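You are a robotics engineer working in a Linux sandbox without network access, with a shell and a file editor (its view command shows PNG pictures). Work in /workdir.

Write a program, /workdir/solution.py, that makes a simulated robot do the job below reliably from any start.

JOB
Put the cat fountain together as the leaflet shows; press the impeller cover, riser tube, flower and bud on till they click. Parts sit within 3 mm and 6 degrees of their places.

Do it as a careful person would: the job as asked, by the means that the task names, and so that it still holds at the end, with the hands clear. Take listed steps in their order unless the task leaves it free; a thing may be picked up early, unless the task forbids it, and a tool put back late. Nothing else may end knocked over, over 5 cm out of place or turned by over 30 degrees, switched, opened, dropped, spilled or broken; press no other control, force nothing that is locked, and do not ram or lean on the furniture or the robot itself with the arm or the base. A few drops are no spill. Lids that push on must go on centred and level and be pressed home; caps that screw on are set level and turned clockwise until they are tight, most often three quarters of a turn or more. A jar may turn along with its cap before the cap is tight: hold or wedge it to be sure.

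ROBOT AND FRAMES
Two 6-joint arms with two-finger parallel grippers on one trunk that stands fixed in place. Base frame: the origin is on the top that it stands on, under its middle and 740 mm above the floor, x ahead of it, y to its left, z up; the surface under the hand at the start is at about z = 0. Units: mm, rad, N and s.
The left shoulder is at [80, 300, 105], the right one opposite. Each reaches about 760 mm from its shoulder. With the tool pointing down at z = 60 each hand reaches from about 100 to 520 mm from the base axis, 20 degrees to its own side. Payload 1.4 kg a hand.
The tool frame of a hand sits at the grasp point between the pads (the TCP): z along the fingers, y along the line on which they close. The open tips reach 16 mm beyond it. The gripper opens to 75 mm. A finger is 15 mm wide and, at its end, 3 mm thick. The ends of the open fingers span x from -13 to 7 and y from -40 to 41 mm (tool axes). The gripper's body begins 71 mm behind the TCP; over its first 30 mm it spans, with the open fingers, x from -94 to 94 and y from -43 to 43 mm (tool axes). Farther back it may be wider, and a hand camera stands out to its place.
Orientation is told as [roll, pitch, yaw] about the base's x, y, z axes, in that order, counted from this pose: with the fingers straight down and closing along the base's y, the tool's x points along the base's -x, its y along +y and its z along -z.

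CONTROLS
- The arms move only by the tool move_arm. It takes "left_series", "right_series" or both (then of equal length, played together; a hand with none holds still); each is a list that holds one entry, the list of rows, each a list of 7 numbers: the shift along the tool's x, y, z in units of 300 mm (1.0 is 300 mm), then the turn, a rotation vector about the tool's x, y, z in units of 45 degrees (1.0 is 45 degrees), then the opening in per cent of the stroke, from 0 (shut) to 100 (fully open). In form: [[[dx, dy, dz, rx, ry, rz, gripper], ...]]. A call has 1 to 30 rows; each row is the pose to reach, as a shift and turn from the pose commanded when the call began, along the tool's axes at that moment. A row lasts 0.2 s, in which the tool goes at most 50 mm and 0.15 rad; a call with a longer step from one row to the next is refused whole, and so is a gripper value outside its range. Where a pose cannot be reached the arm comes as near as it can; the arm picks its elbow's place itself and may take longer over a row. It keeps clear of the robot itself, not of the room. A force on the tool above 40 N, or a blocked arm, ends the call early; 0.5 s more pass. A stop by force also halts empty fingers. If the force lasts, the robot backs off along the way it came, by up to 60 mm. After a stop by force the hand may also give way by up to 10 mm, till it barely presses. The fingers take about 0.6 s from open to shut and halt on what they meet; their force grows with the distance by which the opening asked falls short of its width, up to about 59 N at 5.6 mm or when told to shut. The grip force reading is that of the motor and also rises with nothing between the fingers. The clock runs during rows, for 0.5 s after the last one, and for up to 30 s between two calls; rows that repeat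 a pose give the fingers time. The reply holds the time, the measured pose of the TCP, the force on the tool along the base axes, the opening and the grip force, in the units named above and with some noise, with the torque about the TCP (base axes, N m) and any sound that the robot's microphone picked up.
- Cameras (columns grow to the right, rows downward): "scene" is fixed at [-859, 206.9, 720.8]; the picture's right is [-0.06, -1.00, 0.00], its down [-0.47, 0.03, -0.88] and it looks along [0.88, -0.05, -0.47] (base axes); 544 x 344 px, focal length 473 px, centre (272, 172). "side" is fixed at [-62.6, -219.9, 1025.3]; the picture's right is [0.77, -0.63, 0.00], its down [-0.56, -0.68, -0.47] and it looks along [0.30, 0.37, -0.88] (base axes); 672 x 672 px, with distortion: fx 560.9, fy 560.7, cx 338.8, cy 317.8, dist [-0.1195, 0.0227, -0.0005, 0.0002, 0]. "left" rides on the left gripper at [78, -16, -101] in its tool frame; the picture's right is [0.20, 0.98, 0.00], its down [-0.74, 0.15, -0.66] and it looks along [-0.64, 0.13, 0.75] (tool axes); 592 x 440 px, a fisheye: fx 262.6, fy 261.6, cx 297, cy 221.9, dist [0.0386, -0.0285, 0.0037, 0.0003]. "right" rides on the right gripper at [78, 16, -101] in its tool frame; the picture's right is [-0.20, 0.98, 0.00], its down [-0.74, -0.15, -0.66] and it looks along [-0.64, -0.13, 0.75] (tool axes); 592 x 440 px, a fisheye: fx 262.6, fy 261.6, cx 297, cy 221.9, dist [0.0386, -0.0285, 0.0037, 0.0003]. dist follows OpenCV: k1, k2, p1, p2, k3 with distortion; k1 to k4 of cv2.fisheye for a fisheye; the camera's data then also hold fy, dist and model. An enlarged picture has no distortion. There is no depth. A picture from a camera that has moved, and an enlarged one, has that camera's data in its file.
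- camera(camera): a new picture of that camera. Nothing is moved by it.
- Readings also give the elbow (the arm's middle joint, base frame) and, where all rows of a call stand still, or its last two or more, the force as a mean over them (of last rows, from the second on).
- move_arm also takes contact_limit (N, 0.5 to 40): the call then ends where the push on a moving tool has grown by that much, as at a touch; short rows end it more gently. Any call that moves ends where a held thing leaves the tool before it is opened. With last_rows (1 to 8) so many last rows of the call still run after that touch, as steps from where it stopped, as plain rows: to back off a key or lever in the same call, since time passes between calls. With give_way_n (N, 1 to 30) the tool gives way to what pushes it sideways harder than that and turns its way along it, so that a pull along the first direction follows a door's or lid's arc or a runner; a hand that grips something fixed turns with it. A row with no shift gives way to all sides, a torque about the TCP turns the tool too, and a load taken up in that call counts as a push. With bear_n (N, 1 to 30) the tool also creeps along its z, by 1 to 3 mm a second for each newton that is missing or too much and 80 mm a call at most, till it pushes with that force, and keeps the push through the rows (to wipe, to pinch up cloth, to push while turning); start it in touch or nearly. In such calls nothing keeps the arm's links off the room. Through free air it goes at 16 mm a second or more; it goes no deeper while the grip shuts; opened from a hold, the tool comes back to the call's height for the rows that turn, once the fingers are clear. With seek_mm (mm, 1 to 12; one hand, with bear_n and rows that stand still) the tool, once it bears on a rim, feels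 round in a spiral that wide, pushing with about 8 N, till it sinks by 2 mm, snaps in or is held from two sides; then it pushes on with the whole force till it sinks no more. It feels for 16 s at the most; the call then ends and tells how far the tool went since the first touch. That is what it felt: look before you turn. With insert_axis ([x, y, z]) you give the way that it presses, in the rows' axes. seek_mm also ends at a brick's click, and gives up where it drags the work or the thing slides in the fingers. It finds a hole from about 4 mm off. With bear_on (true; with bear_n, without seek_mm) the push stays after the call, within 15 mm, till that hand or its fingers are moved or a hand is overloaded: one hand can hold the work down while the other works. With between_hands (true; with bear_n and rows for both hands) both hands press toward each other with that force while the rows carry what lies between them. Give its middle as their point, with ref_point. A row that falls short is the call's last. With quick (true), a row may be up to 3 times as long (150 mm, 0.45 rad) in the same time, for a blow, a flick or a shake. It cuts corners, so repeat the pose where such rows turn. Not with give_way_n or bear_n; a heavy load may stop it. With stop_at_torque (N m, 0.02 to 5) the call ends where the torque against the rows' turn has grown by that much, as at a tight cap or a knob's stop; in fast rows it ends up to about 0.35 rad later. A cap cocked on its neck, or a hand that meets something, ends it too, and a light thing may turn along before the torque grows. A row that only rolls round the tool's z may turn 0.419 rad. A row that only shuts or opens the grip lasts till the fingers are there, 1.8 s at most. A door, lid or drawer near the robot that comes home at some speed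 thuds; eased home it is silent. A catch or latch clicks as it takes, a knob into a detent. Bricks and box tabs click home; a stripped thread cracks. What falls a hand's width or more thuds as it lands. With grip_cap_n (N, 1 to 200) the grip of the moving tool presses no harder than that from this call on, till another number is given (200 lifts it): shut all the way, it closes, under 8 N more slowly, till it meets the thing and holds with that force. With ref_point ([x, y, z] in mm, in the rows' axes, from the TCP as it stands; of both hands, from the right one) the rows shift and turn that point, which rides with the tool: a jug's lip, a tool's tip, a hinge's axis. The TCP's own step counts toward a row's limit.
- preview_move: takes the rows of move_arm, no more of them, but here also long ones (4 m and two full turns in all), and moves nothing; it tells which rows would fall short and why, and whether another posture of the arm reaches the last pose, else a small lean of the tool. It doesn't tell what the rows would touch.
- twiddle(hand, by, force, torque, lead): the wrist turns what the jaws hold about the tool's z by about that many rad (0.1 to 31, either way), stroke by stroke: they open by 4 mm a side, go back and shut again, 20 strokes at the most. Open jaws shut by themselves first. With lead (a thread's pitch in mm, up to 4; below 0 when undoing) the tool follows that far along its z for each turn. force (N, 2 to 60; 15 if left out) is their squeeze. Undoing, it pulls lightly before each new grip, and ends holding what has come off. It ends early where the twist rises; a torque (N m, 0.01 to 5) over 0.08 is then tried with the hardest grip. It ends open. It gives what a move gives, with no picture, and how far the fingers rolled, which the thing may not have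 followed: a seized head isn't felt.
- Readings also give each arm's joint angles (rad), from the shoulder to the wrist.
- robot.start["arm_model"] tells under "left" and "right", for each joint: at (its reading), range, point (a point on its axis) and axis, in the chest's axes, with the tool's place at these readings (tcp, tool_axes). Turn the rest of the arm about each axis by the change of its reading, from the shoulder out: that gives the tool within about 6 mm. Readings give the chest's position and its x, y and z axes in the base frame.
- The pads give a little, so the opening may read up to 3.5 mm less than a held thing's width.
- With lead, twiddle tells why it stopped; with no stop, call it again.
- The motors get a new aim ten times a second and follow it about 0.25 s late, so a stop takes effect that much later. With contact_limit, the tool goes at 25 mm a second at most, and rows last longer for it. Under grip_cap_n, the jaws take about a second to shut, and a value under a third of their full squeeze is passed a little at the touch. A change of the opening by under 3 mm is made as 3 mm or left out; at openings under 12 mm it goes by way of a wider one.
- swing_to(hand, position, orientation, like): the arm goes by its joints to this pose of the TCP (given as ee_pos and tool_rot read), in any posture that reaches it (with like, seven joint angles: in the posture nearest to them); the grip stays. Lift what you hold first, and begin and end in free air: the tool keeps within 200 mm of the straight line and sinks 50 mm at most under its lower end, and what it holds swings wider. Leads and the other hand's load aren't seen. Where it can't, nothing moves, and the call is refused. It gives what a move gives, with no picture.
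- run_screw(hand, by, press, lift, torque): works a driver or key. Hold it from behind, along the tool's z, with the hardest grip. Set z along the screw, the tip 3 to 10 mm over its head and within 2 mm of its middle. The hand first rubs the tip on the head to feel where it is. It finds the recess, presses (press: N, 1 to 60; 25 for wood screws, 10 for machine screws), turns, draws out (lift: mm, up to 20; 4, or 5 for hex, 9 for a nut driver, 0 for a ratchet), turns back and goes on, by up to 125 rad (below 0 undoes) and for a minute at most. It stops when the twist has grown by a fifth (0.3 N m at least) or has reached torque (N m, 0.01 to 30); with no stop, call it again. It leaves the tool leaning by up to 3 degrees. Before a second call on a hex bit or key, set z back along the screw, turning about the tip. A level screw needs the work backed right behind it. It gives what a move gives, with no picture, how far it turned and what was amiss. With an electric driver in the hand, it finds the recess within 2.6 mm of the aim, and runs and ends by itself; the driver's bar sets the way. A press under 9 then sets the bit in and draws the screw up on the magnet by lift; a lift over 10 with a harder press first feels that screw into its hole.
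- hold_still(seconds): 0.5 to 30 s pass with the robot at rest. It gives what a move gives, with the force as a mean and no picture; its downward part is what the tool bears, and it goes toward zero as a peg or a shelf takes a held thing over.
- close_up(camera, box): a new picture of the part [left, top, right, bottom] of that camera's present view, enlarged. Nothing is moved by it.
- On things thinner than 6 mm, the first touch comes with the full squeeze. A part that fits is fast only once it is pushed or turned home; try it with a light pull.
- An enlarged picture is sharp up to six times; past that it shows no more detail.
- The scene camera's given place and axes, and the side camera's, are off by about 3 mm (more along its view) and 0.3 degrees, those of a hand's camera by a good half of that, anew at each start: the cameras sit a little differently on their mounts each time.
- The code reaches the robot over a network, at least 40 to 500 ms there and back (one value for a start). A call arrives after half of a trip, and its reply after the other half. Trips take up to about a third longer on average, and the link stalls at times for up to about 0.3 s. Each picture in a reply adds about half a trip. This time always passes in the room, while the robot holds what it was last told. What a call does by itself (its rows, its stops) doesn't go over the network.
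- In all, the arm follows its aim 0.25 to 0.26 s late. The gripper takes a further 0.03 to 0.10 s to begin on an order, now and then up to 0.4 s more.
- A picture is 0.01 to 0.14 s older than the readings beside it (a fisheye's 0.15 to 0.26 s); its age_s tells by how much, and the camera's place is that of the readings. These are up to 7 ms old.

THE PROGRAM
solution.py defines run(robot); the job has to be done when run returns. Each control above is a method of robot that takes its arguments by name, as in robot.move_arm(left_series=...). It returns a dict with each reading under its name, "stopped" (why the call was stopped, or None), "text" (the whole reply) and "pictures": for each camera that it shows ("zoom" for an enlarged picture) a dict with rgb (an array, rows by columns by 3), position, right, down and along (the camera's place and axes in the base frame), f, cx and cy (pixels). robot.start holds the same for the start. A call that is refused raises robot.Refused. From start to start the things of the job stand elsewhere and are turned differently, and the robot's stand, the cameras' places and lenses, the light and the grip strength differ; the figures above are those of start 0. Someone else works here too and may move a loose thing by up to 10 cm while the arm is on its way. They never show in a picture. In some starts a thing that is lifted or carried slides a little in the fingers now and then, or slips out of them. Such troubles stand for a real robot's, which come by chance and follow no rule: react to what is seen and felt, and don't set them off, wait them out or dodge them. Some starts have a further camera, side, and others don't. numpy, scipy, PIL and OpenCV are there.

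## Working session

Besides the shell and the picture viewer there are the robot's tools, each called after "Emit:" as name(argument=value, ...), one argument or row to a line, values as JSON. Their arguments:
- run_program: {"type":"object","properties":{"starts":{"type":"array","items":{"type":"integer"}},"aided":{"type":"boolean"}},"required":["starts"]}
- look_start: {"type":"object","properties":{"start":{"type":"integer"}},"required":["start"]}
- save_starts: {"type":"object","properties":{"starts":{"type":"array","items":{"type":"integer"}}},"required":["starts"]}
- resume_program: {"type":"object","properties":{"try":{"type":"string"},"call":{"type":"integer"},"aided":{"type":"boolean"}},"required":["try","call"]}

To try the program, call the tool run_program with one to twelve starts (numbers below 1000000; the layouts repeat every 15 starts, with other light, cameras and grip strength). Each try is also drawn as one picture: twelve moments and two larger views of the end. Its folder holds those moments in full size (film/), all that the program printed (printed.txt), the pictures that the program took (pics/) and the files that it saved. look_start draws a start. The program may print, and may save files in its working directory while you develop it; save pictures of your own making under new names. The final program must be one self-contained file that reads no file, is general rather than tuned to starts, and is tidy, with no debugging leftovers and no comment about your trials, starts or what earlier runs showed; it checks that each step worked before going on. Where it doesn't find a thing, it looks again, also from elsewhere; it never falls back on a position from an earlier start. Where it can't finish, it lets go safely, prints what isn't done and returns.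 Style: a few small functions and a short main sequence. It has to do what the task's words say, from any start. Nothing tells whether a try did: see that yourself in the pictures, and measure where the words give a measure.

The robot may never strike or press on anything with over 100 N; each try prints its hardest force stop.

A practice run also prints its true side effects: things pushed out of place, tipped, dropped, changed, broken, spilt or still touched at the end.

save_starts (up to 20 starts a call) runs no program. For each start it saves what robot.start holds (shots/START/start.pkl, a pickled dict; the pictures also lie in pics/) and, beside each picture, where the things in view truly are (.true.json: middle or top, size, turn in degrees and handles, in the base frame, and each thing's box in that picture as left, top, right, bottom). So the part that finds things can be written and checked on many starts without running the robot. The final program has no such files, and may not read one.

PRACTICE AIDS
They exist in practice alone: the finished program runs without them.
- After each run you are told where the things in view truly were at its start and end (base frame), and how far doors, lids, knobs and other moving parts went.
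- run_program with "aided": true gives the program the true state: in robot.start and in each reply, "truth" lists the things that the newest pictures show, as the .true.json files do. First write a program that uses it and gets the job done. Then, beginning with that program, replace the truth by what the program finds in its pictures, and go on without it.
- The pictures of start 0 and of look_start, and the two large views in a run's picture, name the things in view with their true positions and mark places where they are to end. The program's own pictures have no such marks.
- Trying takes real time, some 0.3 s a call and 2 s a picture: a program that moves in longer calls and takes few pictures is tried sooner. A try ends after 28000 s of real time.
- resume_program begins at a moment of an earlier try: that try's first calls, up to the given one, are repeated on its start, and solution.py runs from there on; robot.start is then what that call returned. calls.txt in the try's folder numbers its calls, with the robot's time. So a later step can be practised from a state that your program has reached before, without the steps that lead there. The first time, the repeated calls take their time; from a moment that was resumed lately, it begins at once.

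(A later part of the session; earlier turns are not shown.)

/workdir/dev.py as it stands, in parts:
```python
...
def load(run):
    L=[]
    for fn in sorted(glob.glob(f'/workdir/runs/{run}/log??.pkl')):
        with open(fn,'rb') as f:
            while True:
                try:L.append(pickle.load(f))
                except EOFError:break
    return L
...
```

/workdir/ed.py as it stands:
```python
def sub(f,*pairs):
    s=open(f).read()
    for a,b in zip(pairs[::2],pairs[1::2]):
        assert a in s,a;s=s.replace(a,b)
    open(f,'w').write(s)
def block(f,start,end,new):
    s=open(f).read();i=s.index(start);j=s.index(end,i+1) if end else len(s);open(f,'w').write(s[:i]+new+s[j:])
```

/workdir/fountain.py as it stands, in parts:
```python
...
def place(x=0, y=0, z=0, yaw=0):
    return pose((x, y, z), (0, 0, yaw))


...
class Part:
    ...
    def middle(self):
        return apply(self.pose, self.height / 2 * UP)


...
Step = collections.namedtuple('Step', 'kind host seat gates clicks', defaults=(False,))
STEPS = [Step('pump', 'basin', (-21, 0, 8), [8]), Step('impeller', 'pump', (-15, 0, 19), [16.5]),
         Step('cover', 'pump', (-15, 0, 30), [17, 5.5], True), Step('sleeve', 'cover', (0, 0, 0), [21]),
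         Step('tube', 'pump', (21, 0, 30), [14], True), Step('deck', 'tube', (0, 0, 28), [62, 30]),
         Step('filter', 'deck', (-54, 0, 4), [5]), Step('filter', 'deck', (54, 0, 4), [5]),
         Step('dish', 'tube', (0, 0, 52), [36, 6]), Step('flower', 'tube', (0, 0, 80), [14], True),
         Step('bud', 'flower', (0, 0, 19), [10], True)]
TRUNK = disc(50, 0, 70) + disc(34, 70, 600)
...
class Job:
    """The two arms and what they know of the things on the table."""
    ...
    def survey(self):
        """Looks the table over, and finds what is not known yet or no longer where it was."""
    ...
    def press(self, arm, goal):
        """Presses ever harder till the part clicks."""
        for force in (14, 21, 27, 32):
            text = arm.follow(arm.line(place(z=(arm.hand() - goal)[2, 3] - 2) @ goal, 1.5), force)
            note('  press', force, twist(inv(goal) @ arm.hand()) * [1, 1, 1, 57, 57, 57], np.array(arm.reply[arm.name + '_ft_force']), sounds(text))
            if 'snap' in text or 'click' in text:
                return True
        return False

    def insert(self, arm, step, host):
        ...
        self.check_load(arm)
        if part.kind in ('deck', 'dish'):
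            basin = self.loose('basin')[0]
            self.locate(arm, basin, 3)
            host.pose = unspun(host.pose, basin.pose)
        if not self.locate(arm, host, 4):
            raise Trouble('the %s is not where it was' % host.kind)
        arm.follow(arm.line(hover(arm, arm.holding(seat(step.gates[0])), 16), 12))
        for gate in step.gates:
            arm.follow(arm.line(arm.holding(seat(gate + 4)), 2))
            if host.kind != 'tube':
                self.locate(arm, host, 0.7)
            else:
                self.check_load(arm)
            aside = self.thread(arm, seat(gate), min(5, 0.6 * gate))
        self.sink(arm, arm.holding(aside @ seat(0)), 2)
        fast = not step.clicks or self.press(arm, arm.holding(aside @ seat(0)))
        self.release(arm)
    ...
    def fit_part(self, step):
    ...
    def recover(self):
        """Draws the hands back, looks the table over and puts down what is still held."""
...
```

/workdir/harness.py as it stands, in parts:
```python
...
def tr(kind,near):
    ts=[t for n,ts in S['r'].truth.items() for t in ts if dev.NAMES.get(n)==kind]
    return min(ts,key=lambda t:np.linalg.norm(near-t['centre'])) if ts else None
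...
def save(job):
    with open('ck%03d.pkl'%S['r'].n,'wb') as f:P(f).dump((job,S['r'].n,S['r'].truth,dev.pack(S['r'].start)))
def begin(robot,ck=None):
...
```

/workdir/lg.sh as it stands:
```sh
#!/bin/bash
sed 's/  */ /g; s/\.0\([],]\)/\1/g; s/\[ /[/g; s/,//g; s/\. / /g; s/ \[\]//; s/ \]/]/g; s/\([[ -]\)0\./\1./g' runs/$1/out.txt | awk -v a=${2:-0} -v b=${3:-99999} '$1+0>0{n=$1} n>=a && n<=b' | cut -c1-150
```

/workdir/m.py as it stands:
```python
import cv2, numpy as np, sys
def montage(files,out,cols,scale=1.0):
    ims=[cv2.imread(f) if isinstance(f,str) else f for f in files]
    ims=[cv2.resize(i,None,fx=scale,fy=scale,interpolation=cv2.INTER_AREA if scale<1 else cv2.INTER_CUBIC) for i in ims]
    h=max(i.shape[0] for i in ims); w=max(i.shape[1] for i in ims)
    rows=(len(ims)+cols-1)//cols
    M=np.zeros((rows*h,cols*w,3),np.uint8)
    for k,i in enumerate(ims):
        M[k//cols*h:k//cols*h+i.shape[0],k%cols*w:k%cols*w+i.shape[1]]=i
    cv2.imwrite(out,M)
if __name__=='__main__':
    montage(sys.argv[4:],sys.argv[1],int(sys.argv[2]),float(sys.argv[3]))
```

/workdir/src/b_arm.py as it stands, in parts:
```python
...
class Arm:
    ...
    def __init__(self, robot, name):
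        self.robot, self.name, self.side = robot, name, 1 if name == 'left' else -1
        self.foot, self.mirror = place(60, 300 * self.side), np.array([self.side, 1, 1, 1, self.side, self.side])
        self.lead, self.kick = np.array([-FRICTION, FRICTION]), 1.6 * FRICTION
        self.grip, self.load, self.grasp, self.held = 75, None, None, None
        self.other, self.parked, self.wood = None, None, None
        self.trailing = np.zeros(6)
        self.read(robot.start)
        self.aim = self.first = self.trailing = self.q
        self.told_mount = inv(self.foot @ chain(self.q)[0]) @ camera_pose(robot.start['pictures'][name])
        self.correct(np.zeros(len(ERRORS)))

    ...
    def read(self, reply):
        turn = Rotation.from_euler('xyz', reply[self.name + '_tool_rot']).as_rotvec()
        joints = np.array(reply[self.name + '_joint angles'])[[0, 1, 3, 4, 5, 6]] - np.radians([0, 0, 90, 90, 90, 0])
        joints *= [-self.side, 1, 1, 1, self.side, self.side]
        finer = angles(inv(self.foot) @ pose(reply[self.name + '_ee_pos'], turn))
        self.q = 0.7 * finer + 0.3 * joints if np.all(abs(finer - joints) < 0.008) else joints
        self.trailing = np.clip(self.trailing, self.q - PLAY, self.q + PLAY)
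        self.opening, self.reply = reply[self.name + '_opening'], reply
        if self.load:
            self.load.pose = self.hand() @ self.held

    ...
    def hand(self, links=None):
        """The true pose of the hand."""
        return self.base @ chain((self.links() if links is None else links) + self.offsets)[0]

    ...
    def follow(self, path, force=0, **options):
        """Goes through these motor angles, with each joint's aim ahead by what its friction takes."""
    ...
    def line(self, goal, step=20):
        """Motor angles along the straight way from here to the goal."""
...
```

View /workdir/runs/027_start35/film.png

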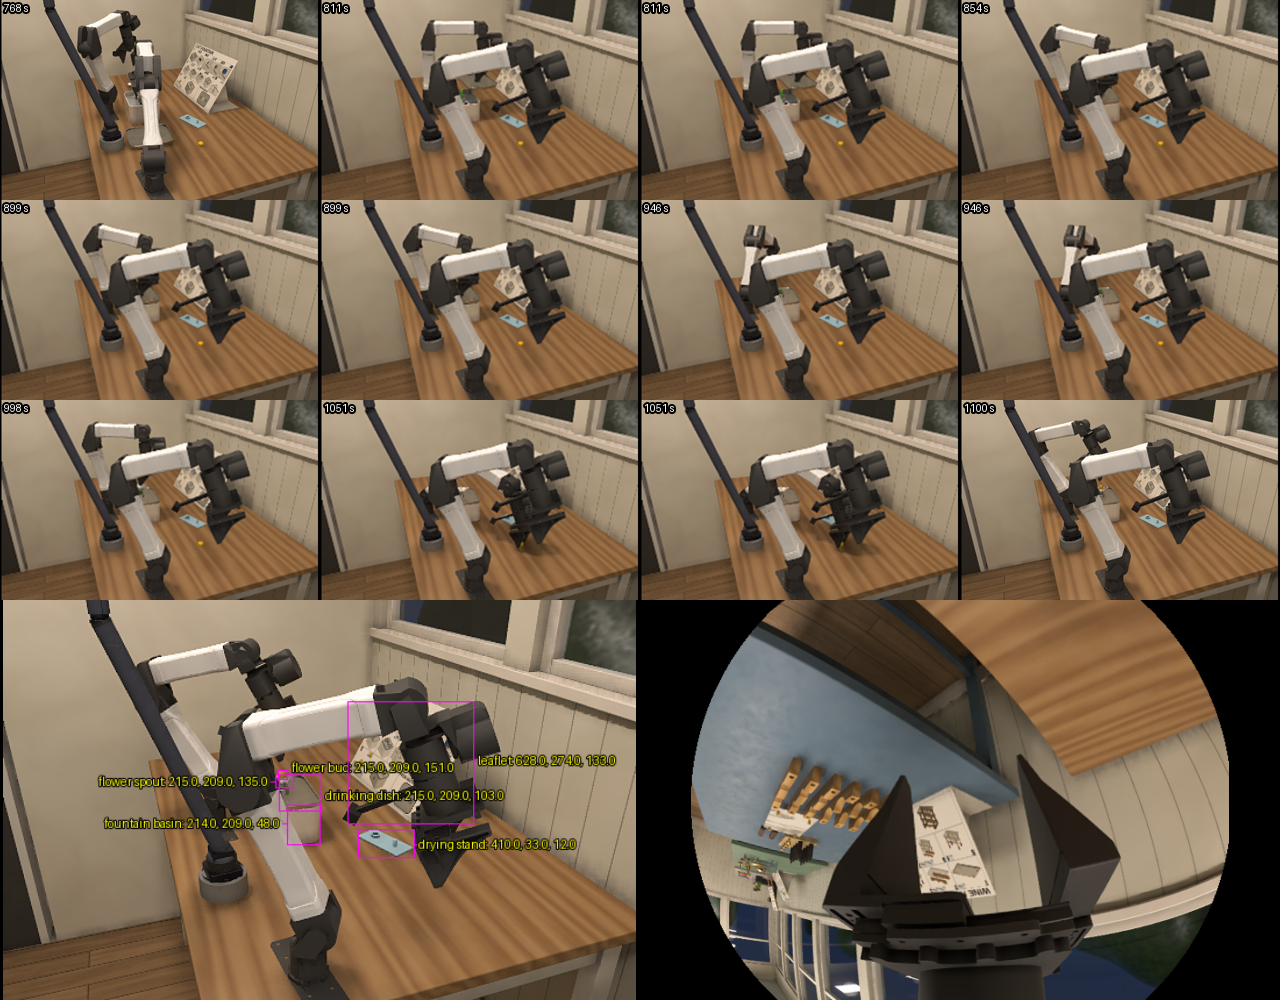

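```bash
cd /workdir && python - <<'E'
from ed import *
sub('src/e_plan.py',"Step('flower', 'tube', (0, 0, 80), [14], True)","Step('flower', 'tube', (0, 0, 82), [12.5], True)","(0, 0, 19), [10], True","(0, 0, 22), [7.5], True")
sub('src/b_arm.py','''        self.opening, self.reply = reply[self.name + '_opening'], reply
''','''        self.opening, self.reply = reply[self.name + '_opening'], reply
        self.clicked = self.clicked or 'snap' in reply['text'] or 'click' in reply['text']
''',"self.trailing = np.zeros(6)\n","self.trailing, self.clicked = np.zeros(6), False\n")
sub('src/g_act.py','''            text = arm.follow(arm.line(place(z=(arm.hand() - goal)[2, 3] - 2) @ goal, 1.5), force)
''','''            if arm.clicked:
                break
            text = arm.follow(arm.line(place(z=(arm.hand() - goal)[2, 3] - 2) @ goal, 1.5), force)
''','''            if 'snap' in text or 'click' in text:
                return True
        return False
''','''        return arm.clicked
''','''        for gate in step.gates:
''','''        arm.clicked = False
        for gate in step.gates:
''')
E
./build.sh
cat > sol_dev.py <<'E'
import sys
sys.path.insert(0,'/workdir')
from fountain import *
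import harness as H, traceback
def run(robot):
    robot,job=H.begin(robot,open('/workdir/ck.txt').read().strip())
    if not job:
        job=Job(robot);job.survey()
    bad=0
    while len(job.seated)<len(STEPS):
        step=STEPS[len(job.seated)];H.save(job)
        try:job.fit_part(step)
        except Trouble as e:
            print('TROUBLE',e);bad+=1
            if bad>2:break
            try:job.recover()
            except Trouble as e:print('TROUBLE in recover',e);break
            continue
        t=H.tr(step.kind,job.seated[-1].middle())
        if t and t['tilt']>4:break
    print('END',len(job.seated))
E
cp sol_dev.py solution.py; grep -c . start0/*.txt 2>/dev/null; python - <<'E'
import pickle
s=pickle.load(open('/workdir/shots/0/start.pkl','rb'));print([k for k in s])
E
```

```text
['stopped', 'text', 'time_s', 'left_ee_pos', 'left_tool_rot', 'left_ft_force', 'left_torque', 'left_opening', 'left_grasp_force', 'left_joint angles', 'left_elbow', 'right_ee_pos', 'right_tool_rot', 'right_ft_force', 'right_torque', 'right_opening', 'right_grasp_force', 'right_joint angles', 'right_elbow', 'chest position', 'chest axes', 'pictures', 'arm_model']
```

Emit:
run_program(
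  starts=[46,47,48,49,51,52],
  aided=true,
)

```text
start 46: the program ran to its end; ended at 618 s after 337 calls; force stops 0; side effects: none; picture: runs/028_start46/film.png
truly, at the start (base frame, mm): fountain basin middle [314.0, 285.0, 48.0], turned 146.0 degrees; fountain pump middle [552.0, 226.0, 22.0], turned 173.0 degrees; pump impeller middle [87.0, -39.0, 14.0], turned -170.0 degrees; sponge sleeve middle [565.0, 337.0, 12.0], turned -45.0 degrees; filter deck middle [582.0, 535.0, 11.0], turned -145.0 degrees; carbon filter middle [323.0, -210.0, 8.0], turned 81.0 degrees; carbon filter middle [169.0, -203.0, 8.0], turned 122.0 degrees; drinking dish middle [194.0, 95.0, 13.0], turned -146.0 degrees; impeller cover middle [672.0, 436.0, 11.0], turned 4.0 degrees; riser tube middle [347.0, 36.0, 53.0], turned -137.0 degrees; flower spout middle [667.0, 331.0, 15.0], turned 114.0 degrees; flower bud middle [46.0, -127.0, 9.0], turned -147.0 degrees; drying stand middle [370.0, 58.0, 12.0], turned -137.0 degrees; leaflet middle [616.0, 40.0, 133.0], turned -132.0 degrees
truly, at the end (base frame, mm): fountain basin middle [314.0, 285.0, 48.0], turned 146.0 degrees; fountain pump middle [331.0, 274.0, 30.0], turned 147.0 degrees; pump impeller middle [344.0, 265.0, 41.0], turned -124.0 degrees; sponge sleeve middle [341.0, 259.0, 65.0], turned -49.0 degrees; filter deck middle [582.0, 535.0, 11.0], turned -145.0 degrees; carbon filter middle [323.0, -210.0, 8.0], turned 81.0 degrees; carbon filter middle [169.0, -203.0, 8.0], turned 122.0 degrees; drinking dish middle [194.0, 95.0, 13.0], turned -146.0 degrees; impeller cover middle [344.0, 265.0, 49.0], turned 41.0 degrees; riser tube middle [347.0, 36.0, 53.0], turned -137.0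 degrees; flower spout middle [667.0, 331.0, 15.0], turned 114.0 degrees; flower bud middle [46.0, -127.0, 9.0], turned -147.0 degrees; drying stand middle [370.0, 58.0, 12.0], turned -137.0 degrees; leaflet middle [616.0, 40.0, 133.0], turned -132.0 degrees

start 47: the program ran to its end; ended at 1201 s after 597 calls; force stops 0; side effects: none; picture: runs/028_start47/film.png
truly, at the start (base frame, mm): fountain basin middle [306.0, 280.0, 48.0], turned 172.0 degrees; fountain pump middle [395.0, 437.0, 22.0], turned -47.0 degrees; pump impeller middle [578.0, -160.0, 14.0], turned 124.0 degrees; sponge sleeve middle [200.0, 621.0, 12.0], turned -177.0 degrees; filter deck middle [246.0, 467.0, 11.0], turned -180.0 degrees; carbon filter middle [295.0, -135.0, 8.0], turned 170.0 degrees; carbon filter middle [330.0, -239.0, 8.0], turned 143.0 degrees; drinking dish middle [208.0, 28.0, 13.0], turned -68.0 degrees; impeller cover middle [316.0, 573.0, 11.0], turned -91.0 degrees; riser tube middle [494.0, 13.0, 53.0], turned -58.0 degrees; flower spout middle [412.0, 748.0, 15.0], turned 9.0 degrees; flower bud middle [500.0, -91.0, 9.0], turned 78.0 degrees; leaflet middle [601.0, 358.0, 133.0], turned -87.0 degrees; drying stand middle [477.0, 40.0, 12.0], turned -58.0 degrees
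truly, at the end (base frame, mm): fountain basin middle [306.0, 280.0, 48.0], turned 172.0 degrees; fountain pump middle [326.0, 276.0, 30.0], turned 172.0 degrees; pump impeller middle [340.0, 274.0, 41.0], turned -69.0 degrees; sponge sleeve middle [341.0, 274.0, 50.0], turned 122.0 degrees; filter deck middle [305.0, 280.0, 77.0], turned 172.0 degrees; carbon filter middle [357.0, 272.0, 78.0], turned -139.0 degrees; carbon filter middle [250.0, 288.0, 78.0], turned -150.0 degrees; drinking dish middle [305.0, 280.0, 103.0], turned -8.0 degrees; impeller cover middle [341.0, 274.0, 49.0], turned -144.0 degrees; riser tube middle [305.0, 279.0, 85.0], turned -34.0 degrees; flower spout middle [305.0, 279.0, 135.0], turned -47.0 degrees; flower bud middle [305.0, 279.0, 151.0], turned 144.0 degrees; leaflet middle [601.0, 358.0, 133.0], turned -87.0 degrees; drying stand middle [478.0, 41.0, 12.0], turned -57.0 degrees

start 48: the program ran to its end; ended at 511 s after 285 calls; force stops 0; side effects: none; picture: runs/028_start48/film.png
truly, at the start (base frame, mm): fountain basin middle [231.0, 143.0, 48.0], turned -1.0 degrees; fountain pump middle [429.0, 106.0, 22.0], turned 95.0 degrees; pump impeller middle [422.0, 211.0, 14.0], turned 131.0 degrees; sponge sleeve middle [343.0, 558.0, 12.0], turned -5.0 degrees; filter deck middle [300.0, 386.0, 11.0], turned -86.0 degrees; carbon filter middle [527.0, -46.0, 8.0], turned -74.0 degrees; carbon filter middle [509.0, -184.0, 8.0], turned -79.0 degrees; drinking dish middle [256.0, -113.0, 13.0], turned -100.0 degrees; impeller cover middle [176.0, 279.0, 11.0], turned 29.0 degrees; riser tube middle [411.0, -107.0, 53.0], turned -96.0 degrees; flower spout middle [173.0, 593.0, 15.0],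 turned 30.0 degrees; flower bud middle [498.0, -328.0, 9.0], turned -49.0 degrees; leaflet middle [609.0, 269.0, 133.0], turned -92.0 degrees; drying stand middle [414.0, -75.0, 12.0], turned -96.0 degrees
truly, at the end (base frame, mm): fountain basin middle [231.0, 143.0, 48.0], turned -1.0 degrees; fountain pump middle [209.0, 145.0, 30.0], turned -1.0 degrees; pump impeller middle [195.0, 145.0, 41.0], turned -163.0 degrees; sponge sleeve middle [168.0, 153.0, 60.0], turned -78.0 degrees; filter deck middle [300.0, 386.0, 11.0], turned -86.0 degrees; carbon filter middle [527.0, -46.0, 8.0], turned -74.0 degrees; carbon filter middle [509.0, -184.0, 8.0], turned -79.0 degrees; drinking dish middle [256.0, -113.0, 13.0], turned -100.0 degrees; impeller cover middle [194.0, 145.0, 49.0], turned -16.0 degrees; riser tube middle [411.0, -107.0, 53.0], turned -96.0 degrees; flower spout middle [173.0, 593.0, 15.0], turned 30.0 degrees; flower bud middle [498.0, -328.0, 9.0], turned -49.0 degrees; leaflet middle [609.0, 269.0, 133.0], turned -92.0 degrees; drying stand middle [414.0, -75.0, 12.0], turned -96.0 degrees

start 49: the program ran to its end; ended at 782 s after 374 calls; force stops 0; side effects: none; picture: runs/028_start49/film.png
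truly, at the start (base frame, mm): fountain basin middle [315.0, 275.0, 48.0], turned -29.0 degrees; fountain pump middle [485.0, 234.0, 22.0], turned -90.0 degrees; pump impeller middle [217.0, -167.0, 14.0], turned 62.0 degrees; sponge sleeve middle [505.0, 670.0, 12.0], turned 23.0 degrees; filter deck middle [203.0, 564.0, 11.0], turned 6.0 degrees; carbon filter middle [509.0, -58.0, 8.0], turned -160.0 degrees; carbon filter middle [484.0, -167.0, 8.0], turned -48.0 degrees; drinking dish middle [292.0, -6.0, 13.0], turned -88.0 degrees; impeller cover middle [406.0, 541.0, 11.0], turned -145.0 degrees; riser tube middle [462.0, 70.0, 53.0], turned -95.0 degrees; flower spout middle [407.0, 646.0, 15.0], turned -112.0 degrees; flower bud middle [268.0, -247.0, 9.0], turned -172.0 degrees; drying stand middle [465.0, 102.0, 12.0], turned -95.0 degrees; leaflet middle [687.0, 346.0, 133.0], turned -96.0 degrees
truly, at the end (base frame, mm): fountain basin middle [315.0, 275.0, 48.0], turned -29.0 degrees; fountain pump middle [295.0, 285.0, 30.0], turned -29.0 degrees; pump impeller middle [283.0, 292.0, 41.0], turned -13.0 degrees; sponge sleeve middle [285.0, 297.0, 64.0], turned -105.0 degrees; filter deck middle [203.0, 564.0, 11.0], turned 6.0 degrees; carbon filter middle [509.0, -58.0, 8.0], turned -160.0 degrees; carbon filter middle [484.0, -167.0, 8.0], turned -48.0 degrees; drinking dish middle [292.0, -6.0, 13.0], turned -88.0 degrees; impeller cover middle [282.0, 292.0, 49.0], turned 91.0 degrees; riser tube middle [462.0, 70.0, 53.0], turned -95.0 degrees; flower spout middle [407.0, 646.0, 15.0], turned -112.0 degrees; flower bud middle [268.0, -247.0, 9.0], turned -172.0 degrees

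start 51: the program ran to its end; ended at 901 s after 486 calls; force stops 0; side effects: cf deck is still touched; picture: runs/028_start51/film.png
truly, at the start (base frame, mm): fountain basin middle [298.0, 79.0, 48.0], turned -118.0 degrees; fountain pump middle [479.0, 201.0, 22.0], turned 126.0 degrees; pump impeller middle [476.0, 35.0, 14.0], turned -68.0 degrees; sponge sleeve middle [436.0, 378.0, 12.0], turned 93.0 degrees; filter deck middle [280.0, 313.0, 11.0], turned 9.0 degrees; carbon filter middle [278.0, -413.0, 8.0], turned 22.0 degrees; carbon filter middle [517.0, -301.0, 8.0], turned -13.0 degrees; drinking dish middle [319.0, -167.0, 13.0], turned -86.0 degrees; impeller cover middle [464.0, 297.0, 11.0], turned -162.0 degrees; riser tube middle [483.0, -175.0, 53.0], turned -90.0 degrees; flower spout middle [333.0, 524.0, 15.0], turned -92.0 degrees; flower bud middle [246.0, -307.0, 9.0], turned 97.0 degrees; drying stand middle [483.0, -143.0, 12.0], turned -90.0 degrees; leaflet middle [675.0, 41.0, 133.0], turned -100.0 degrees
truly, at the end (base frame, mm): fountain basin middle [298.0, 79.0, 48.0], turned -118.0 degrees; fountain pump middle [308.0, 97.0, 30.0], turned -118.0 degrees; pump impeller middle [315.0, 110.0, 41.0], turned 95.0 degrees; sponge sleeve middle [316.0, 110.0, 50.0], turned -22.0 degrees; filter deck middle [372.0, 153.0, 153.0], turned 47.0 degrees; carbon filter middle [278.0, -413.0, 8.0], turned 22.0 degrees; carbon filter middle [517.0, -301.0, 8.0], turned -13.0 degrees; drinking dish middle [319.0, -167.0, 13.0], turned -86.0 degrees; impeller cover middle [315.0, 110.0, 49.0], turned 145.0 degrees; riser tube middle [298.0, 78.0, 85.0], turned -44.0 degrees; flower spout middle [333.0,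 524.0, 15.0], turned -92.0 degrees; flower bud middle [246.0, -307.0, 9.0], turned 97.0 degrees; leaflet middle [675.0, 41.0, 133.0], turned -100.0 degrees; drying stand middle [483.0, -143.0, 12.0], turned -90.0 degrees

start 52: the program ran to its end; ended at 775 s after 419 calls; force stops 0; side effects: none; picture: runs/028_start52/film.png
truly, at the start (base frame, mm): fountain basin middle [328.0, -218.0, 48.0], turned 26.0 degrees; fountain pump middle [510.0, -12.0, 22.0], turned -155.0 degrees; pump impeller middle [500.0, -221.0, 14.0], turned 151.0 degrees; sponge sleeve middle [319.0, 238.0, 12.0], turned 58.0 degrees; filter deck middle [189.0, 30.0, 11.0], turned 153.0 degrees; carbon filter middle [585.0, -669.0, 8.0], turned -15.0 degrees; carbon filter middle [525.0, -334.0, 8.0], turned 152.0 degrees; drinking dish middle [212.0, -467.0, 13.0], turned 77.0 degrees; impeller cover middle [372.0, 43.0, 11.0], turned -140.0 degrees; riser tube middle [456.0, -486.0, 53.0], turned -52.0 degrees; flower spout middle [588.0, 147.0, 15.0], turned 129.0 degrees; flower bud middle [422.0, -641.0, 9.0], turned -5.0 degrees; drying stand middle [437.0, -460.0, 12.0], turned -52.0 degrees
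truly, at the end (base frame, mm): fountain basin middle [328.0, -218.0, 48.0], turned 26.0 degrees; fountain pump middle [309.0, -229.0, 30.0], turned 26.0 degrees; pump impeller middle [295.0, -236.0, 41.0], turned 122.0 degrees; sponge sleeve middle [290.0, -229.0, 64.0], turned -113.0 degrees; filter deck middle [189.0, 30.0, 11.0], turned 153.0 degrees; carbon filter middle [585.0, -669.0, 8.0], turned -15.0 degrees; carbon filter middle [525.0, -334.0, 8.0], turned 152.0 degrees; drinking dish middle [212.0, -467.0, 13.0], turned 77.0 degrees; impeller cover middle [296.0, -235.0, 49.0], turned -109.0 degrees; riser tube middle [456.0, -486.0, 53.0], turned -52.0 degrees; flower spout middle [588.0, 147.0, 15.0], turned 129.0 degrees; flower bud middle [422.0, -641.0, 9.0], turned -5.0 degrees; drying stand middle [437.0, -460.0, 12.0], turned -52.0 degrees; leaflet middle [680.0, -136.0, 133.0], turned -89.0 degrees
```

```bash
cd /workdir; for s in 46 47 48 49 51 52; do echo "--- $s"; ./lg.sh 028_start$s | grep -E "==|TROUBLE|END" | tr '\n' ';'; echo; done; for s in 46 49 52; do echo "--- $s"; ./lg.sh 028_start$s | awk '/== sleeve/{buf=""} {buf=buf"\n"$0} /TROUBLE/{if(buf~/== sleeve/){print buf; exit}}'; done
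```

```text
--- 46
46 == pump left 12.0 False;TROUBLE stopped in row 6 (left hand): the held thing left the tool; the commanded pose is now the measured one;111 == pump left 12.0 False;144 == impeller left .0 False;173 == cover left 40.0 [445 400.];213 == cover left 6.0 False;254 == sleeve left 18.0 False;TROUBLE the sleeve does not sit in its place;335 == sleeve left 12.0 False;TROUBLE the sleeve is not where it was;END 3;
--- 47
46 == pump left 12.0 False;78 == impeller right 24.0 [345 75.];109 == impeller left 6.0 False;143 == cover left 12.0 False;181 == sleeve left 12.0 False;213 == tube left 24.0 False;258 == deck left 6.0 False;TROUBLE the left arm does not reach;307 == deck left 6.0 False;348 == filter right 12.0 [370 25.];371 == filter left 6.0 False;405 == filter left 18.0 False;447 == dish left 6.0 False;486 == flower left 32.0 False;539 == bud right 18.0 [295 75.];564 == bud left 12.0 False;END 11;
--- 48
46 == pump right 32.0 False;TROUBLE stopped in row 8 (right hand): the held thing left the tool; the commanded pose is now the measured one;116 == pump left 6.0 False;150 == impeller left .0 False;179 == cover left 10.0 False;219 == sleeve left .0 False;TROUBLE stopped in row 5 (left hand): the held thing left the tool; the commanded pose is now the measured one;TROUBLE the sleeve is not to be seen;END 3;
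--- 49
46 == pump left 6.0 False;74 == impeller left 10.0 False;106 == cover left .0 False;209 == sleeve left 32.0 [370 475.];252 == sleeve left .0 False;TROUBLE the sleeve does not sit in its place;TROUBLE the sleeve is not to be seen;TROUBLE the sleeve is not to be seen;END 3;
--- 51
46 == pump left 12.0 False;TROUBLE the pump is not where it was;95 == pump left 12.0 False;156 == impeller left 10.0 False;195 == cover left .0 False;233 == sleeve left 6.0 False;TROUBLE the sleeve does not go into its place;349 == sleeve left .0 False;415 == tube right 18.0 False;465 == deck left 12.0 False;TROUBLE the left arm does not reach;END 5;
--- 52
46 == pump right 24.0 [420 -50.];86 == pump right 6.0 False;121 == impeller right 6.0 False;160 == cover right 6.0 False;209 == sleeve left 6.0 [170 -125.];229 == sleeve right .0 False;TROUBLE the sleeve does not go into its place;336 == sleeve right .0 False;TROUBLE the sleeve does not sit in its place;415 == sleeve right .0 False;TROUBLE the sleeve is not where it was;END 3;
--- 46

254 == sleeve left 18.0 False
258 fit sleeve .92 moved [-.7 1.4 -.6 -.2 -.2 -0] err [-.8 .3 -.1] true [565 337 12] 0
260 fit sleeve .86 moved [-0 -.2 -.2 -.2 -.3 -0] err [-.9 .1 -.3] true [565 337 12] 0
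267 gripped 41.0 [-.2 -.5 .4]
272 fit sleeve .81 moved [-.3 .9 -.4 -0 .4 .2] err [-.4 1.4 1.5] true [342 266 113] 1
272 held [-.5 .9 -.2 -0 .4 .3]
273 fit cover .78 moved [1.3 1.1 -.1 -.1 .1 -0] err [-1 1.4 2.1] true [343 264 49] 0
276 fit cover .78 moved [-.2 -.3 -.2 -0 0 -1.1] err [-1 1.1 1.9] true [343 264 49] 0
279 dip 0 0 0 [-.4 .5 -1.5] .81 [-3.3 1.6 1.2]
280 dip 0 0 5 [-.3 .6 -2.1] .92 [-3.6 -.1 0]
281 dip 0 0 9 [.4 -.1 -3.2] .92 [-2.6 -.3 1.2]
282 sink [.9 -.5 -4.3] [5 .2 4.1]
283 sink [.4 -.6 -6.4] [-5.8 1.7 -.5]
284 sink [.5 -.2 8.7] [-.3 -1.3 5.5]
285 sink [.5 -.3 3.8] [4.6 -.7 4.2]
286 sink [.6 -.3 -2.6] [-.3 -.5 5]
290 fit sleeve .2 moved [-3.6 1.5 -1.3 -.1 -2.3 0] err [-1.4 8.3 -16.6] true [341 259 65] 28
290 off [1 -.3 -2.5 -0 -.4 -0]
TROUBLE the sleeve does not sit in its place
--- 49

252 == sleeve left .0 False
256 fit sleeve .93 moved [.2 -1.5 -.1 .3 0 0] err [.6 .5 -.4] true [369 474 12] 0
258 fit sleeve .9 moved [-.2 .3 -.1 .3 0 0] err [.5 .9 -.5] true [369 474 12] 0
262 gripped 42.8 [.9 .1 -.1]
267 fit sleeve .78 moved [.2 -.2 .7 0 .4 -0] err [-.1 .5 .9] true [281 292 114] 0
267 held [-.2 -.4 .7 .4 -0 -0]
268 fit cover .69 moved [0 .7 -.5 .3 -0 .1] err [-0 1 1.4] true [282 292 49] 0
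271 fit cover .79 moved [-.1 -.1 -.4 .1 0 .2] err [-.1 1.1 1] true [282 292 49] 0
276 dip 0 0 0 [-.5 -.1 -1.5] .14 [-4 1.2 2.1]
277 dip 0 0 5 [-.6 .1 -2.4] .34 [-2.2 .6 2.2]
278 sink [-.1 -.3 -5.5] [3.6 -1 5] ['head pan tilt: [.384 1.018]']
279 sink [-.5 .7 8.9] [-.3 -.5 5.3] ['head pan tilt: [.384 1.018]']
280 sink [-.3 .4 3] [-.3 -.3 5.2] ['head pan tilt: [.384 1.018]']
281 sink [.9 .1 -2.8] [.3 .2 6.2] ['head pan tilt: [.384 1.018]']
285 fit sleeve .23 moved [1.3 -.7 -2.8 -.5 .8 0] err [-3.3 -4.3 -17.9] true [285 297 64] 25
285 off [-1 .6 -2.5 -0 .3 -.1]
TROUBLE the sleeve does not sit in its place
--- 52

229 == sleeve right .0 False
235 fit sleeve .91 moved [4.5 2 3.4 .2 .1 0] err [-3.4 -5.3 3.1] true [173 -124 12] 0
237 fit sleeve .88 moved [-.8 .5 -.2 .1 .3 -.1] err [-2.6 -5 3] true [173 -124 12] 0
242 gripped 42.3 [.2 -.6 -.4]
247 fit sleeve .86 moved [.6 -.7 .3 .1 0 .1] err [-3.9 -5.4 2.7] true [294 -234 113] 0
247 held [-.6 .7 .3 -.1 -0 .1]
248 fit cover .76 moved [-.3 -.2 -.2 -0 -.2 -.2] err [-4.4 -5.5 4.1] true [295 -234 49] 0
251 fit cover .78 moved [0 0 -.6 -0 -.1 .2] err [-4.3 -5.5 3.4] true [295 -234 49] 0
254 dip 0 0 0 [-.6 -.1 -1.2] .35 [-5.3 .1 1.1]
255 dip 0 0 5 [-.4 -.1 -1.2] .35 [-3.1 -.3 2.6]
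256 dip 0 0 9 [-.2 -.2 -1.2] .41 [-3.2 .3 2.1]
257 fit sleeve .82 moved [-0 .2 .2 .2 .4 0] err [-4.5 -5.7 2.7] true [295 -234 71] 0
257 held [-.1 -.1 .2 -.2 -.4 0]
264 dip 0 0 0 [-0 -.2 -1] .09 [-2.7 -.2 1.6]
265 dip 0 0 5 [.1 -.1 -1] .09 [-3.1 -.9 .4]
266 dip 0 0 9 [.3 -1.1 -1.1] .35 [-2.7 .3 .7]
267 fit sleeve .81 moved [.1 -.2 .3 .1 .2 0] err [-4.3 -5.3 2.9] true [295 -235 71] 0
267 held [-.2 .3 .3 -.1 -.2 0]
273 dip 1.2 0 0 [1.5 -.2 -1.2] .41 [-2.6 -.9 2.5]
274 dip 1.2 0 5 [1.6 -.1 -1.3] .4 [-3.5 -.9 1.7]
275 dip 1.2 0 9 [1.2 -.8 -1.8] .78 [-4.3 -.9 .9]
276 fit sleeve .82 moved [-.2 -.1 .6 -.6 -.4 .2] err [-3.8 -5 2.5] true [296 -235 71] 1
276 held [.3 -.1 .6 .6 .4 .2]
282 dip -1.2 0 0 [-1 -0 -1.2] .19 [-3.1 -.4 1.5]
283 dip -1.2 0 5 [-1 -0 -1.3] .19 [-2.8 -.8 1.3]
284 dip -1.2 0 9 [-1.2 -.2 -1.5] .26 [-5 -.3 1.9]
285 fit sleeve .8 moved [-.1 .1 .5 .3 .4 -0] err [-4.5 -4.7 2.8] true [294 -235 71] 0
285 held [-.1 0 .5 -.3 -.4 -0]
290 dip 0 1.2 0 [.1 1.2 -.9] .29 [-4.5 -1.6 1.8]
291 dip 0 1.2 5 [.2 1 -1] .2 [-2.3 -.7 1.9]
292 dip 0 1.2 9 [.3 .9 -1.2] .08 [-2.6 -1.7 2.4]
293 fit sleeve .79 moved [-.2 -0 .4 .3 .3 -.1] err [-3.9 -4.5 2.9] true [295 -234 71] 0
293 held [.1 .1 .4 -.3 -.3 -.1]
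299 dip 0 -1.2 0 [-.2 -1.3 -1] .53 [-5.9 -.7 1.2]
300 dip 0 -1.2 5 [-0 -1.7 -1.6] .71 [-4.4 -.6 1]
301 dip 0 -1.2 9 [-.1 -1.9 -1.8] .88 [-5 -1.2 1.7]
302 fit sleeve .82 moved [-.2 .2 .6 -.4 .6 .2] err [-4.2 -5.4 2.7] true [295 -236 71] 0
302 held [0 -.3 .6 .4 -.6 .2]
TROUBLE the sleeve does not go into its place
```

```bash
cd /workdir && cat > so.py <<'E'
import sys,dev,numpy as np
L=dev.load(sys.argv[1]);a,b=map(int,sys.argv[2:4]);kind=sys.argv[4]
import glob
first=min(int(f.split('ck')[-1][:-4]) for f in glob.glob(f'runs/{sys.argv[1]}/ck*.pkl')) if L[0][2]['time_s']>0 else 0
for k,(n,kw,r) in enumerate(L,first):
    if a<=k<=b and n=='move_arm' and not isinstance(r,str):
        h='left' if 'left_series' in kw else 'right'
        t=[t for t in r.get('truth') or [] if dev.NAMES[t['name']]==kind]
        print(k,'z%.1f'%r[h+'_ee_pos'][2],'op',r[h+'_opening'],'gf',r[h+'_grasp_force'],*[('%d %d %d t%d'%(*x['centre'],x['tilt']),x['size']) for x in t][:1])
E
python so.py 028_start46 266 290 sleeve; python so.py 028_start49 274 285 sleeve; ./lg.sh 028_start47 181 213; python so.py 028_start47 192 212 sleeve
```

```text
266 z27.3 op 64.6 gf 0.2 ('565 337 12 t0', [47.0, 47.0, 24.0])
267 z27.6 op 41.0 gf 4.7 ('565 337 12 t0', [47.0, 47.0, 24.0])
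268 z57.8 op 40.5 gf 2.4 ('565 337 43 t0', [47.0, 47.0, 24.0])
269 z158.4 op 40.5 gf 2.2 ('343 267 143 t1', [47.0, 47.0, 24.0])
271 z129.1 op 40.5 gf 2.4 ('342 266 113 t1', [47.0, 47.0, 24.0])
274 z102.8 op 40.5 gf 2.5 ('342 266 88 t0', [47.0, 47.0, 24.0])
275 z89.8 op 40.5 gf 2.5 ('341 266 75 t0', [47.0, 47.0, 24.0])
277 z90.3 op 40.5 gf 2.5 ('342 266 75 t0', [47.0, 47.0, 24.0])
278 z90.7 op 40.5 gf 2.6 ('343 265 75 t0', [47.0, 47.0, 24.0])
279 z86.2 op 40.5 gf 3.1 ('342 265 71 t0', [47.0, 47.0, 24.0])
280 z85.7 op 40.5 gf 2.4 ('342 264 71 t0', [47.0, 47.0, 24.0])
281 z84.4 op 40.5 gf 2.7 ('343 263 71 t0', [47.0, 47.0, 24.0])
282 z83.4 op 40.5 gf 2.4 ('343 263 70 t2', [47.0, 47.0, 24.0])
283 z81.2 op 40.6 gf 3.6 ('343 263 70 t3', [47.0, 47.0, 24.0])
284 z75.3 op 40.5 gf 2.1 ('343 263 71 t1', [47.0, 47.0, 24.0])
285 z70.6 op 40.5 gf 2.5 ('343 263 71 t1', [47.0, 47.0, 24.0])
286 z64.1 op 40.5 gf 2.6 ('342 263 70 t4', [47.0, 47.0, 24.0])
287 z64.2 op 40.6 gf 2.8 ('342 263 70 t4', [47.0, 47.0, 24.0])
288 z64.3 op 64.6 gf 0.0 ('340 257 63 t35', [47.0, 47.0, 24.0])
289 z114.2 op 64.4 gf 0.0 ('341 259 65 t28', [47.0, 47.0, 24.0])
274 z87.2 op 40.1 gf 2.7 ('283 292 77 t1', [47.0, 47.0, 24.0])
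275 z84.9 op 40.1 gf 2.3 ('282 292 74 t0', [47.0, 47.0, 24.0])
276 z81.2 op 40.1 gf 2.6 ('282 292 71 t0', [47.0, 47.0, 24.0])
277 z80.3 op 40.1 gf 2.6 ('282 292 71 t0', [47.0, 47.0, 24.0])
278 z77.1 op 40.1 gf 2.7 ('282 293 71 t0', [47.0, 47.0, 24.0])
279 z70.7 op 40.1 gf 2.7 ('281 293 71 t0', [47.0, 47.0, 24.0])
280 z64.6 op 40.1 gf 2.0 ('281 293 71 t1', [47.0, 47.0, 24.0])
281 z58.8 op 40.1 gf 2.3 ('283 294 70 t4', [47.0, 47.0, 24.0])
282 z59.0 op 39.8 gf 2.3 ('283 294 70 t4', [47.0, 47.0, 24.0])
283 z59.0 op 64.9 gf 0.0 ('285 297 64 t25', [47.0, 47.0, 24.0])
284 z104.7 op 64.9 gf 0.1 ('285 297 64 t25', [47.0, 47.0, 24.0])
181 fit cover .79 moved [.2 -.2 .6 0 -.1 -0] err [.5 .3 2.2] true [340 274 49] 0
181 off [.2 -.3 1 .2 -.2 0]
181 == sleeve left 12.0 False
185 fit sleeve .92 moved [.6 -1 .3 .1 -.1 -.1] err [-.4 .4 .8] true [200 621 12] 0
187 fit sleeve .92 moved [.8 -.3 0 0 -.1 -.2] err [.3 .1 .8] true [200 621 12] 0
190 gripped 40.9 [-.9 -.2 0]
195 fit sleeve .88 moved [-.4 .2 .5 .2 .3 -.6] err [-0 .2 1.1] true [341 275 114] 0
195 held [.1 .3 .5 .2 -.1 -.6]
196 fit cover .78 moved [.2 -.2 -.2 -0 -.1 -0] err [.3 0 2] true [340 274 49] 0
199 fit cover .73 moved [-0 .2 -.7 -.1 -0 -0] err [.6 0 1.4] true [340 274 49] 0
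202 dip 0 0 0 [-.1 0 -.7] .81 [-3.3 .7 1]
203 dip 0 0 5 [-.1 .1 -1.2] .88 [-4.1 -.3 .5]
204 dip 0 0 9 [-0 .5 -3.1] 1.2 [.1 1.2 1.6]
205 sink [.6 .6 -4.5] [5.8 .3 4.4]
206 sink [.4 .6 -6.9] [.9 .5 5.8]
207 sink [.7 .4 8.8] [-.4 .4 6.2]
208 sink [.5 1.1 2.6] [0 1.1 5.3]
209 sink [.5 .8 -3.1] [0 .2 5.9]
213 fit sleeve .93 moved [1.6 1.4 5.3 0 -.1 -0] err [.6 .9 1.3] true [341 273 50] 0
213 off [.5 1 -.4 .1 -.1 .1]
213 == tube left 24.0 False
192 z154.8 op 40.6 gf 1.9 ('341 275 142 t0', [47.0, 47.0, 24.0])
194 z126.2 op 40.6 gf 2.6 ('341 275 114 t0', [47.0, 47.0, 24.0])
197 z100.2 op 40.6 gf 2.8 ('340 274 88 t0', [47.0, 47.0, 24.0])
198 z87.4 op 40.6 gf 2.7 ('340 274 75 t0', [47.0, 47.0, 24.0])
200 z87.4 op 40.6 gf 2.8 ('340 274 75 t0', [47.0, 47.0, 24.0])
201 z87.4 op 40.6 gf 2.6 ('341 274 75 t0', [47.0, 47.0, 24.0])
202 z83.3 op 40.6 gf 2.4 ('340 274 71 t1', [47.0, 47.0, 24.0])
203 z82.8 op 40.6 gf 2.4 ('341 274 71 t0', [47.0, 47.0, 24.0])
204 z80.9 op 40.6 gf 2.6 ('341 274 71 t0', [47.0, 47.0, 24.0])
205 z79.3 op 40.6 gf 2.3 ('341 275 72 t2', [47.0, 47.0, 24.0])
206 z76.8 op 40.6 gf 2.3 ('341 275 72 t2', [47.0, 47.0, 24.0])
207 z71.5 op 40.6 gf 3.0 ('341 275 71 t1', [47.0, 47.0, 24.0])
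208 z65.4 op 40.6 gf 2.7 ('341 276 70 t4', [47.0, 47.0, 24.0])
209 z59.6 op 43.4 gf 27.8 ('341 275 70 t3', [47.0, 47.0, 24.0])
210 z57.1 op 46.5 gf 6.6 ('340 275 67 t4', [47.0, 47.0, 24.0])
211 z57.2 op 65.5 gf 0.1 ('341 273 50 t0', [47.0, 47.0, 24.0])
212 z103.0 op 65.5 gf 0.0 ('341 273 50 t0', [47.0, 47.0, 24.0])
```

```bash
cd /workdir && python m.py v/a.png 3 0.55 runs/028_start46/f272_sleeve.jpg runs/028_start46/f290_sleeve.jpg runs/028_start49/f285_sleeve.jpg runs/028_start52/f247_sleeve.jpg runs/028_start52/f257_sleeve.jpg runs/028_start47/f213_sleeve.jpg
```

```text
(no output)
```

View /workdir/v/a.png

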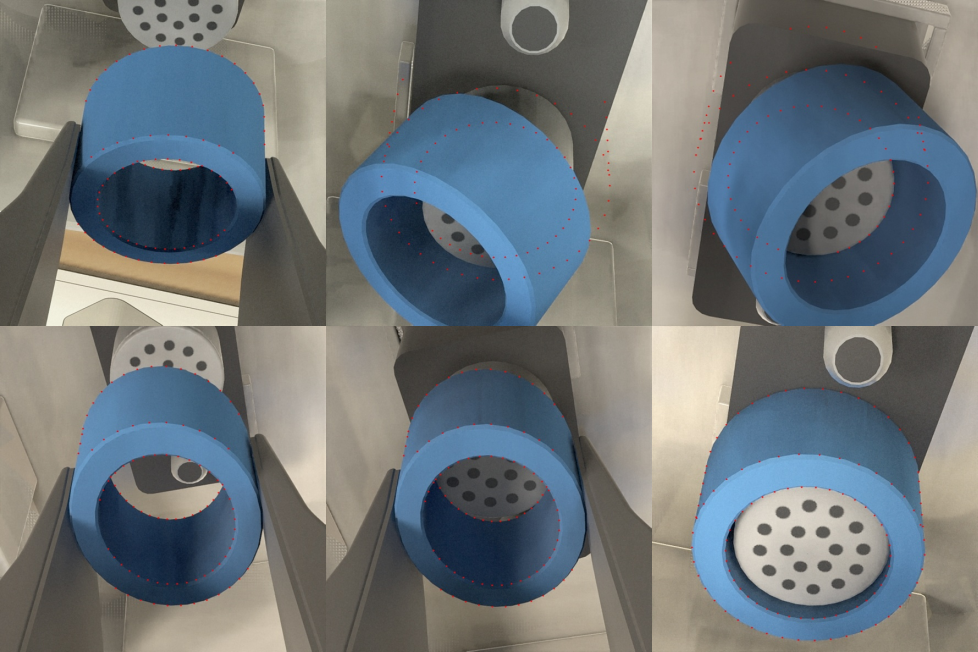

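```bash
cd /workdir; for r in runs/01[6-9]* runs/02[0-4]*; do [ -f $r/out.txt ] && ./lg.sh $(basename $r) | awk -v r=$r '/== sleeve/{f=1;print r} /== tube/{f=0} f&&/gripped|TROUBLE|fit sleeve/{print}' | head -9 | cut -c1-110; done
```

```text
runs/017_start35
182 fit sleeve .86 moved [-2.5 3.4 -1.7 .6 .5 0] err [-3.7 -1.7 -2] true [403 685 12] 0
184 fit sleeve .85 moved [2.7 1.1 1.7 -.3 -.1 -0] err [-4.3 1.2 -.2] true [403 685 12] 0
191 gripped 37.8 [-1 -.9 -1.4]
193 fit sleeve .25 moved [-1.5 .2 -.6 -.3 .1 .4] err [-6.1 .3 -1.7] true [404 686 48] 2
197 fit sleeve .27 moved [-.5 .1 .1 .6 -.1 .3] err [3 -3 3.1] true [216 218 98] 0
205 fit sleeve .31 moved [-.3 .4 .3 .9 -.1 .1] err [2.7 -2.8 2.7] true [216 246 71] 1
215 fit sleeve .3 moved [-.5 -.1 .7 .2 -0 .2] err [3 -2.8 2.7] true [217 246 71] 0
222 fit sleeve .32 moved [-.5 -.1 .4 .8 -.1 .1] err [3.7 -3.1 2.7] true [215 248 71] 1
runs/017_start36
173 fit sleeve .93 moved [.6 1.3 1.2 -.3 -.1 0] err [-1.3 .5 .9] true [436 378 12] 0
175 fit sleeve .92 moved [.2 -.3 -0 -.2 0 0] err [-1.1 .7 .9] true [436 378 12] 0
181 gripped 38.4 [-.8 -.9 -.1]
183 fit sleeve .25 moved [-1.2 .7 -2.6 -0 -0 -.2] err [-1.1 -.6 1.2] true [436 377 39] 0
186 fit sleeve .28 moved [.6 .4 -.2 .4 .2 0] err [.5 1.1 1.1] true [322 93 88] 0
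199 fit sleeve .26 moved [-.3 -.5 -.3 -.4 -.1 0] err [-.8 1.5 .6] true [323 121 64] 0
205 fit sleeve .25 moved [.2 -0 -.7 .2 -0 .1] err [-.8 1.6 -.1] true [323 121 64] 0
215 fit sleeve .26 moved [.5 -.3 .1 .1 -.2 .1] err [-.8 .2 -.9] true [324 124 64] 0
runs/021_start34
163 fit sleeve .91 moved [-1.1 -2.5 1.9 .3 -.4 .1] err [1.1 .9 2.5] true [505 670 12] 0
165 fit sleeve .85 moved [.4 -.6 1 .1 -.2 .1] err [1.4 .3 3.5] true [505 670 12] 0
180 gripped 4.5 [.6 .6 -.6]
182 fit sleeve .21 moved [-1.6 1 -.6 .2 -.6 .3] err [-1.3 2.1 1.2] true [505 670 43] 4
182 fit sleeve .27 moved [.8 3.4 -.1 7.5 -3.2 -7.7] err [.6 3.1 1.6] true [505 670 43] 4
TROUBLE the sleeve has shifted in the fingers
runs/021_start34
218 fit sleeve .94 moved [-.5 .8 .7 .3 -.2 -0] err [.2 .8 .4] true [194 150 12] 0
runs/021_start35
163 fit sleeve .9 moved [-2.8 -.2 1.4 -.2 -.3 0] err [-3.3 2.8 -.8] true [403 685 12] 0
165 fit sleeve .89 moved [.1 -.2 -.1 0 -.1 0] err [-3.2 2.6 -.8] true [403 685 12] 0
169 gripped 7.8 [.2 .4 -.5]
171 fit sleeve .19 moved [-1 3.5 -0 2.1 .5 3.8] err [-3.3 6.7 -1.6] true [401 685 46] 3
171 fit sleeve .33 moved [2.3 -9.3 -8.6 -12.5 -5.7 -5.5] err [-1.2 -3 -10.5] true [401 685 46] 3
TROUBLE the sleeve has shifted in the fingers
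runs/021_start35
211 fit sleeve .92 moved [-0 -3.7 -.3 -.1 -.2 .1] err [.4 .2 -.5] true [364 174 12] 0
runs/021_start41
332 fit sleeve .91 moved [-1.5 -1.2 2 .3 -.4 -0] err [1.4 .9 -1.6] true [192 523 12] 0
334 fit sleeve .89 moved [-0 -.2 .2 0 -.2 -.1] err [1.4 .7 -1.4] true [192 523 12] 0
338 gripped 5.5 [.3 .5 .2]
340 fit sleeve .13 moved [-1.9 -.3 .1 -.8 1 2.2] err [-2.9 1.4 -1.6] true [194 523 44] 1
340 fit sleeve .29 moved [13.4 10.9 -6 15.8 -16 -3.5] err [8.9 9.5 -8.4] true [194 523 44] 1
TROUBLE the sleeve has shifted in the fingers
runs/021_start41
377 fit sleeve .91 moved [2.5 1.3 -.1 .6 .4 -0] err [1 -.2 -.4] true [444 146 12] 0
runs/022_start35
163 fit sleeve .92 moved [-.6 -4.2 1.1 .1 -.2 .1] err [-1.1 -1.3 -1.1] true [403 685 12] 0
165 fit sleeve .88 moved [-1.5 1.5 .2 -.1 -.1 .1] err [-2.7 .2 -.9] true [403 685 12] 0
169 gripped 39.7 [-.8 .3 -.5]
171 fit sleeve .38 moved [-1.2 .9 -.9 -.5 -.7 2.3] err [-5 1.7 -2.8] true [404 686 49] 1
171 fit sleeve .38 moved [-1.1 .7 -.9 -.9 -.8 3.3] err [-4.9 1.6 -2.8] true [404 686 49] 1
TROUBLE the sleeve has shifted in the fingers
runs/022_start35
209 fit sleeve .91 moved [1 -1 -.5 .2 -.1 -0] err [.5 -.9 -.7] true [368 176 12] 0
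runs/023_start35
163 fit sleeve .92 moved [-.7 -3.8 1.3 .2 -.3 .1] err [-1.3 -1 -.8] true [403 685 12] 0
165 fit sleeve .89 moved [-2 1.4 -.2 0 0 .1] err [-3.2 .4 -1] true [403 685 12] 0
TROUBLE stopped in row 2 (left hand): the held thing left the tool; the commanded pose is now the measured one
runs/023_start35
217 fit sleeve .93 moved [-.3 -.4 1.1 -.1 -.2 -0] err [-1.7 -.4 .6] true [207 420 12] 0
219 fit sleeve .88 moved [.1 -0 .1 0 0 -0] err [-1.6 -.4 .7] true [207 420 12] 0
222 gripped 45.9 [0 .2 -.4]
224 fit sleeve .33 moved [-.2 .6 -1.9 .1 -.8 .1] err [-2.9 -.3 27.3] true [207 420 12] 0
runs/024_start35
163 fit sleeve .92 moved [-.7 -4 1.2 .2 -.3 .1] err [-1.2 -1.1 -1] true [403 685 12] 0
165 fit sleeve .88 moved [-2.1 1.5 -.1 -0 .1 0] err [-3.4 .4 -1] true [403 685 12] 0
172 gripped 41.3 [2.6 .4 1.9]
174 fit sleeve .85 moved [-.4 -.5 -1.2 -.2 .1 .3] err [-4.4 .4 -2.2] true [404 686 48] 1
179 fit sleeve .79 moved [.3 .2 0 0 -0 .1] err [-0 -1.4 1.5] true [216 246 114] 1
195 fit sleeve .87 moved [.5 1.3 -.8 0 0 0] err [.4 -1.9 1.9] true [218 245 50] 0
```

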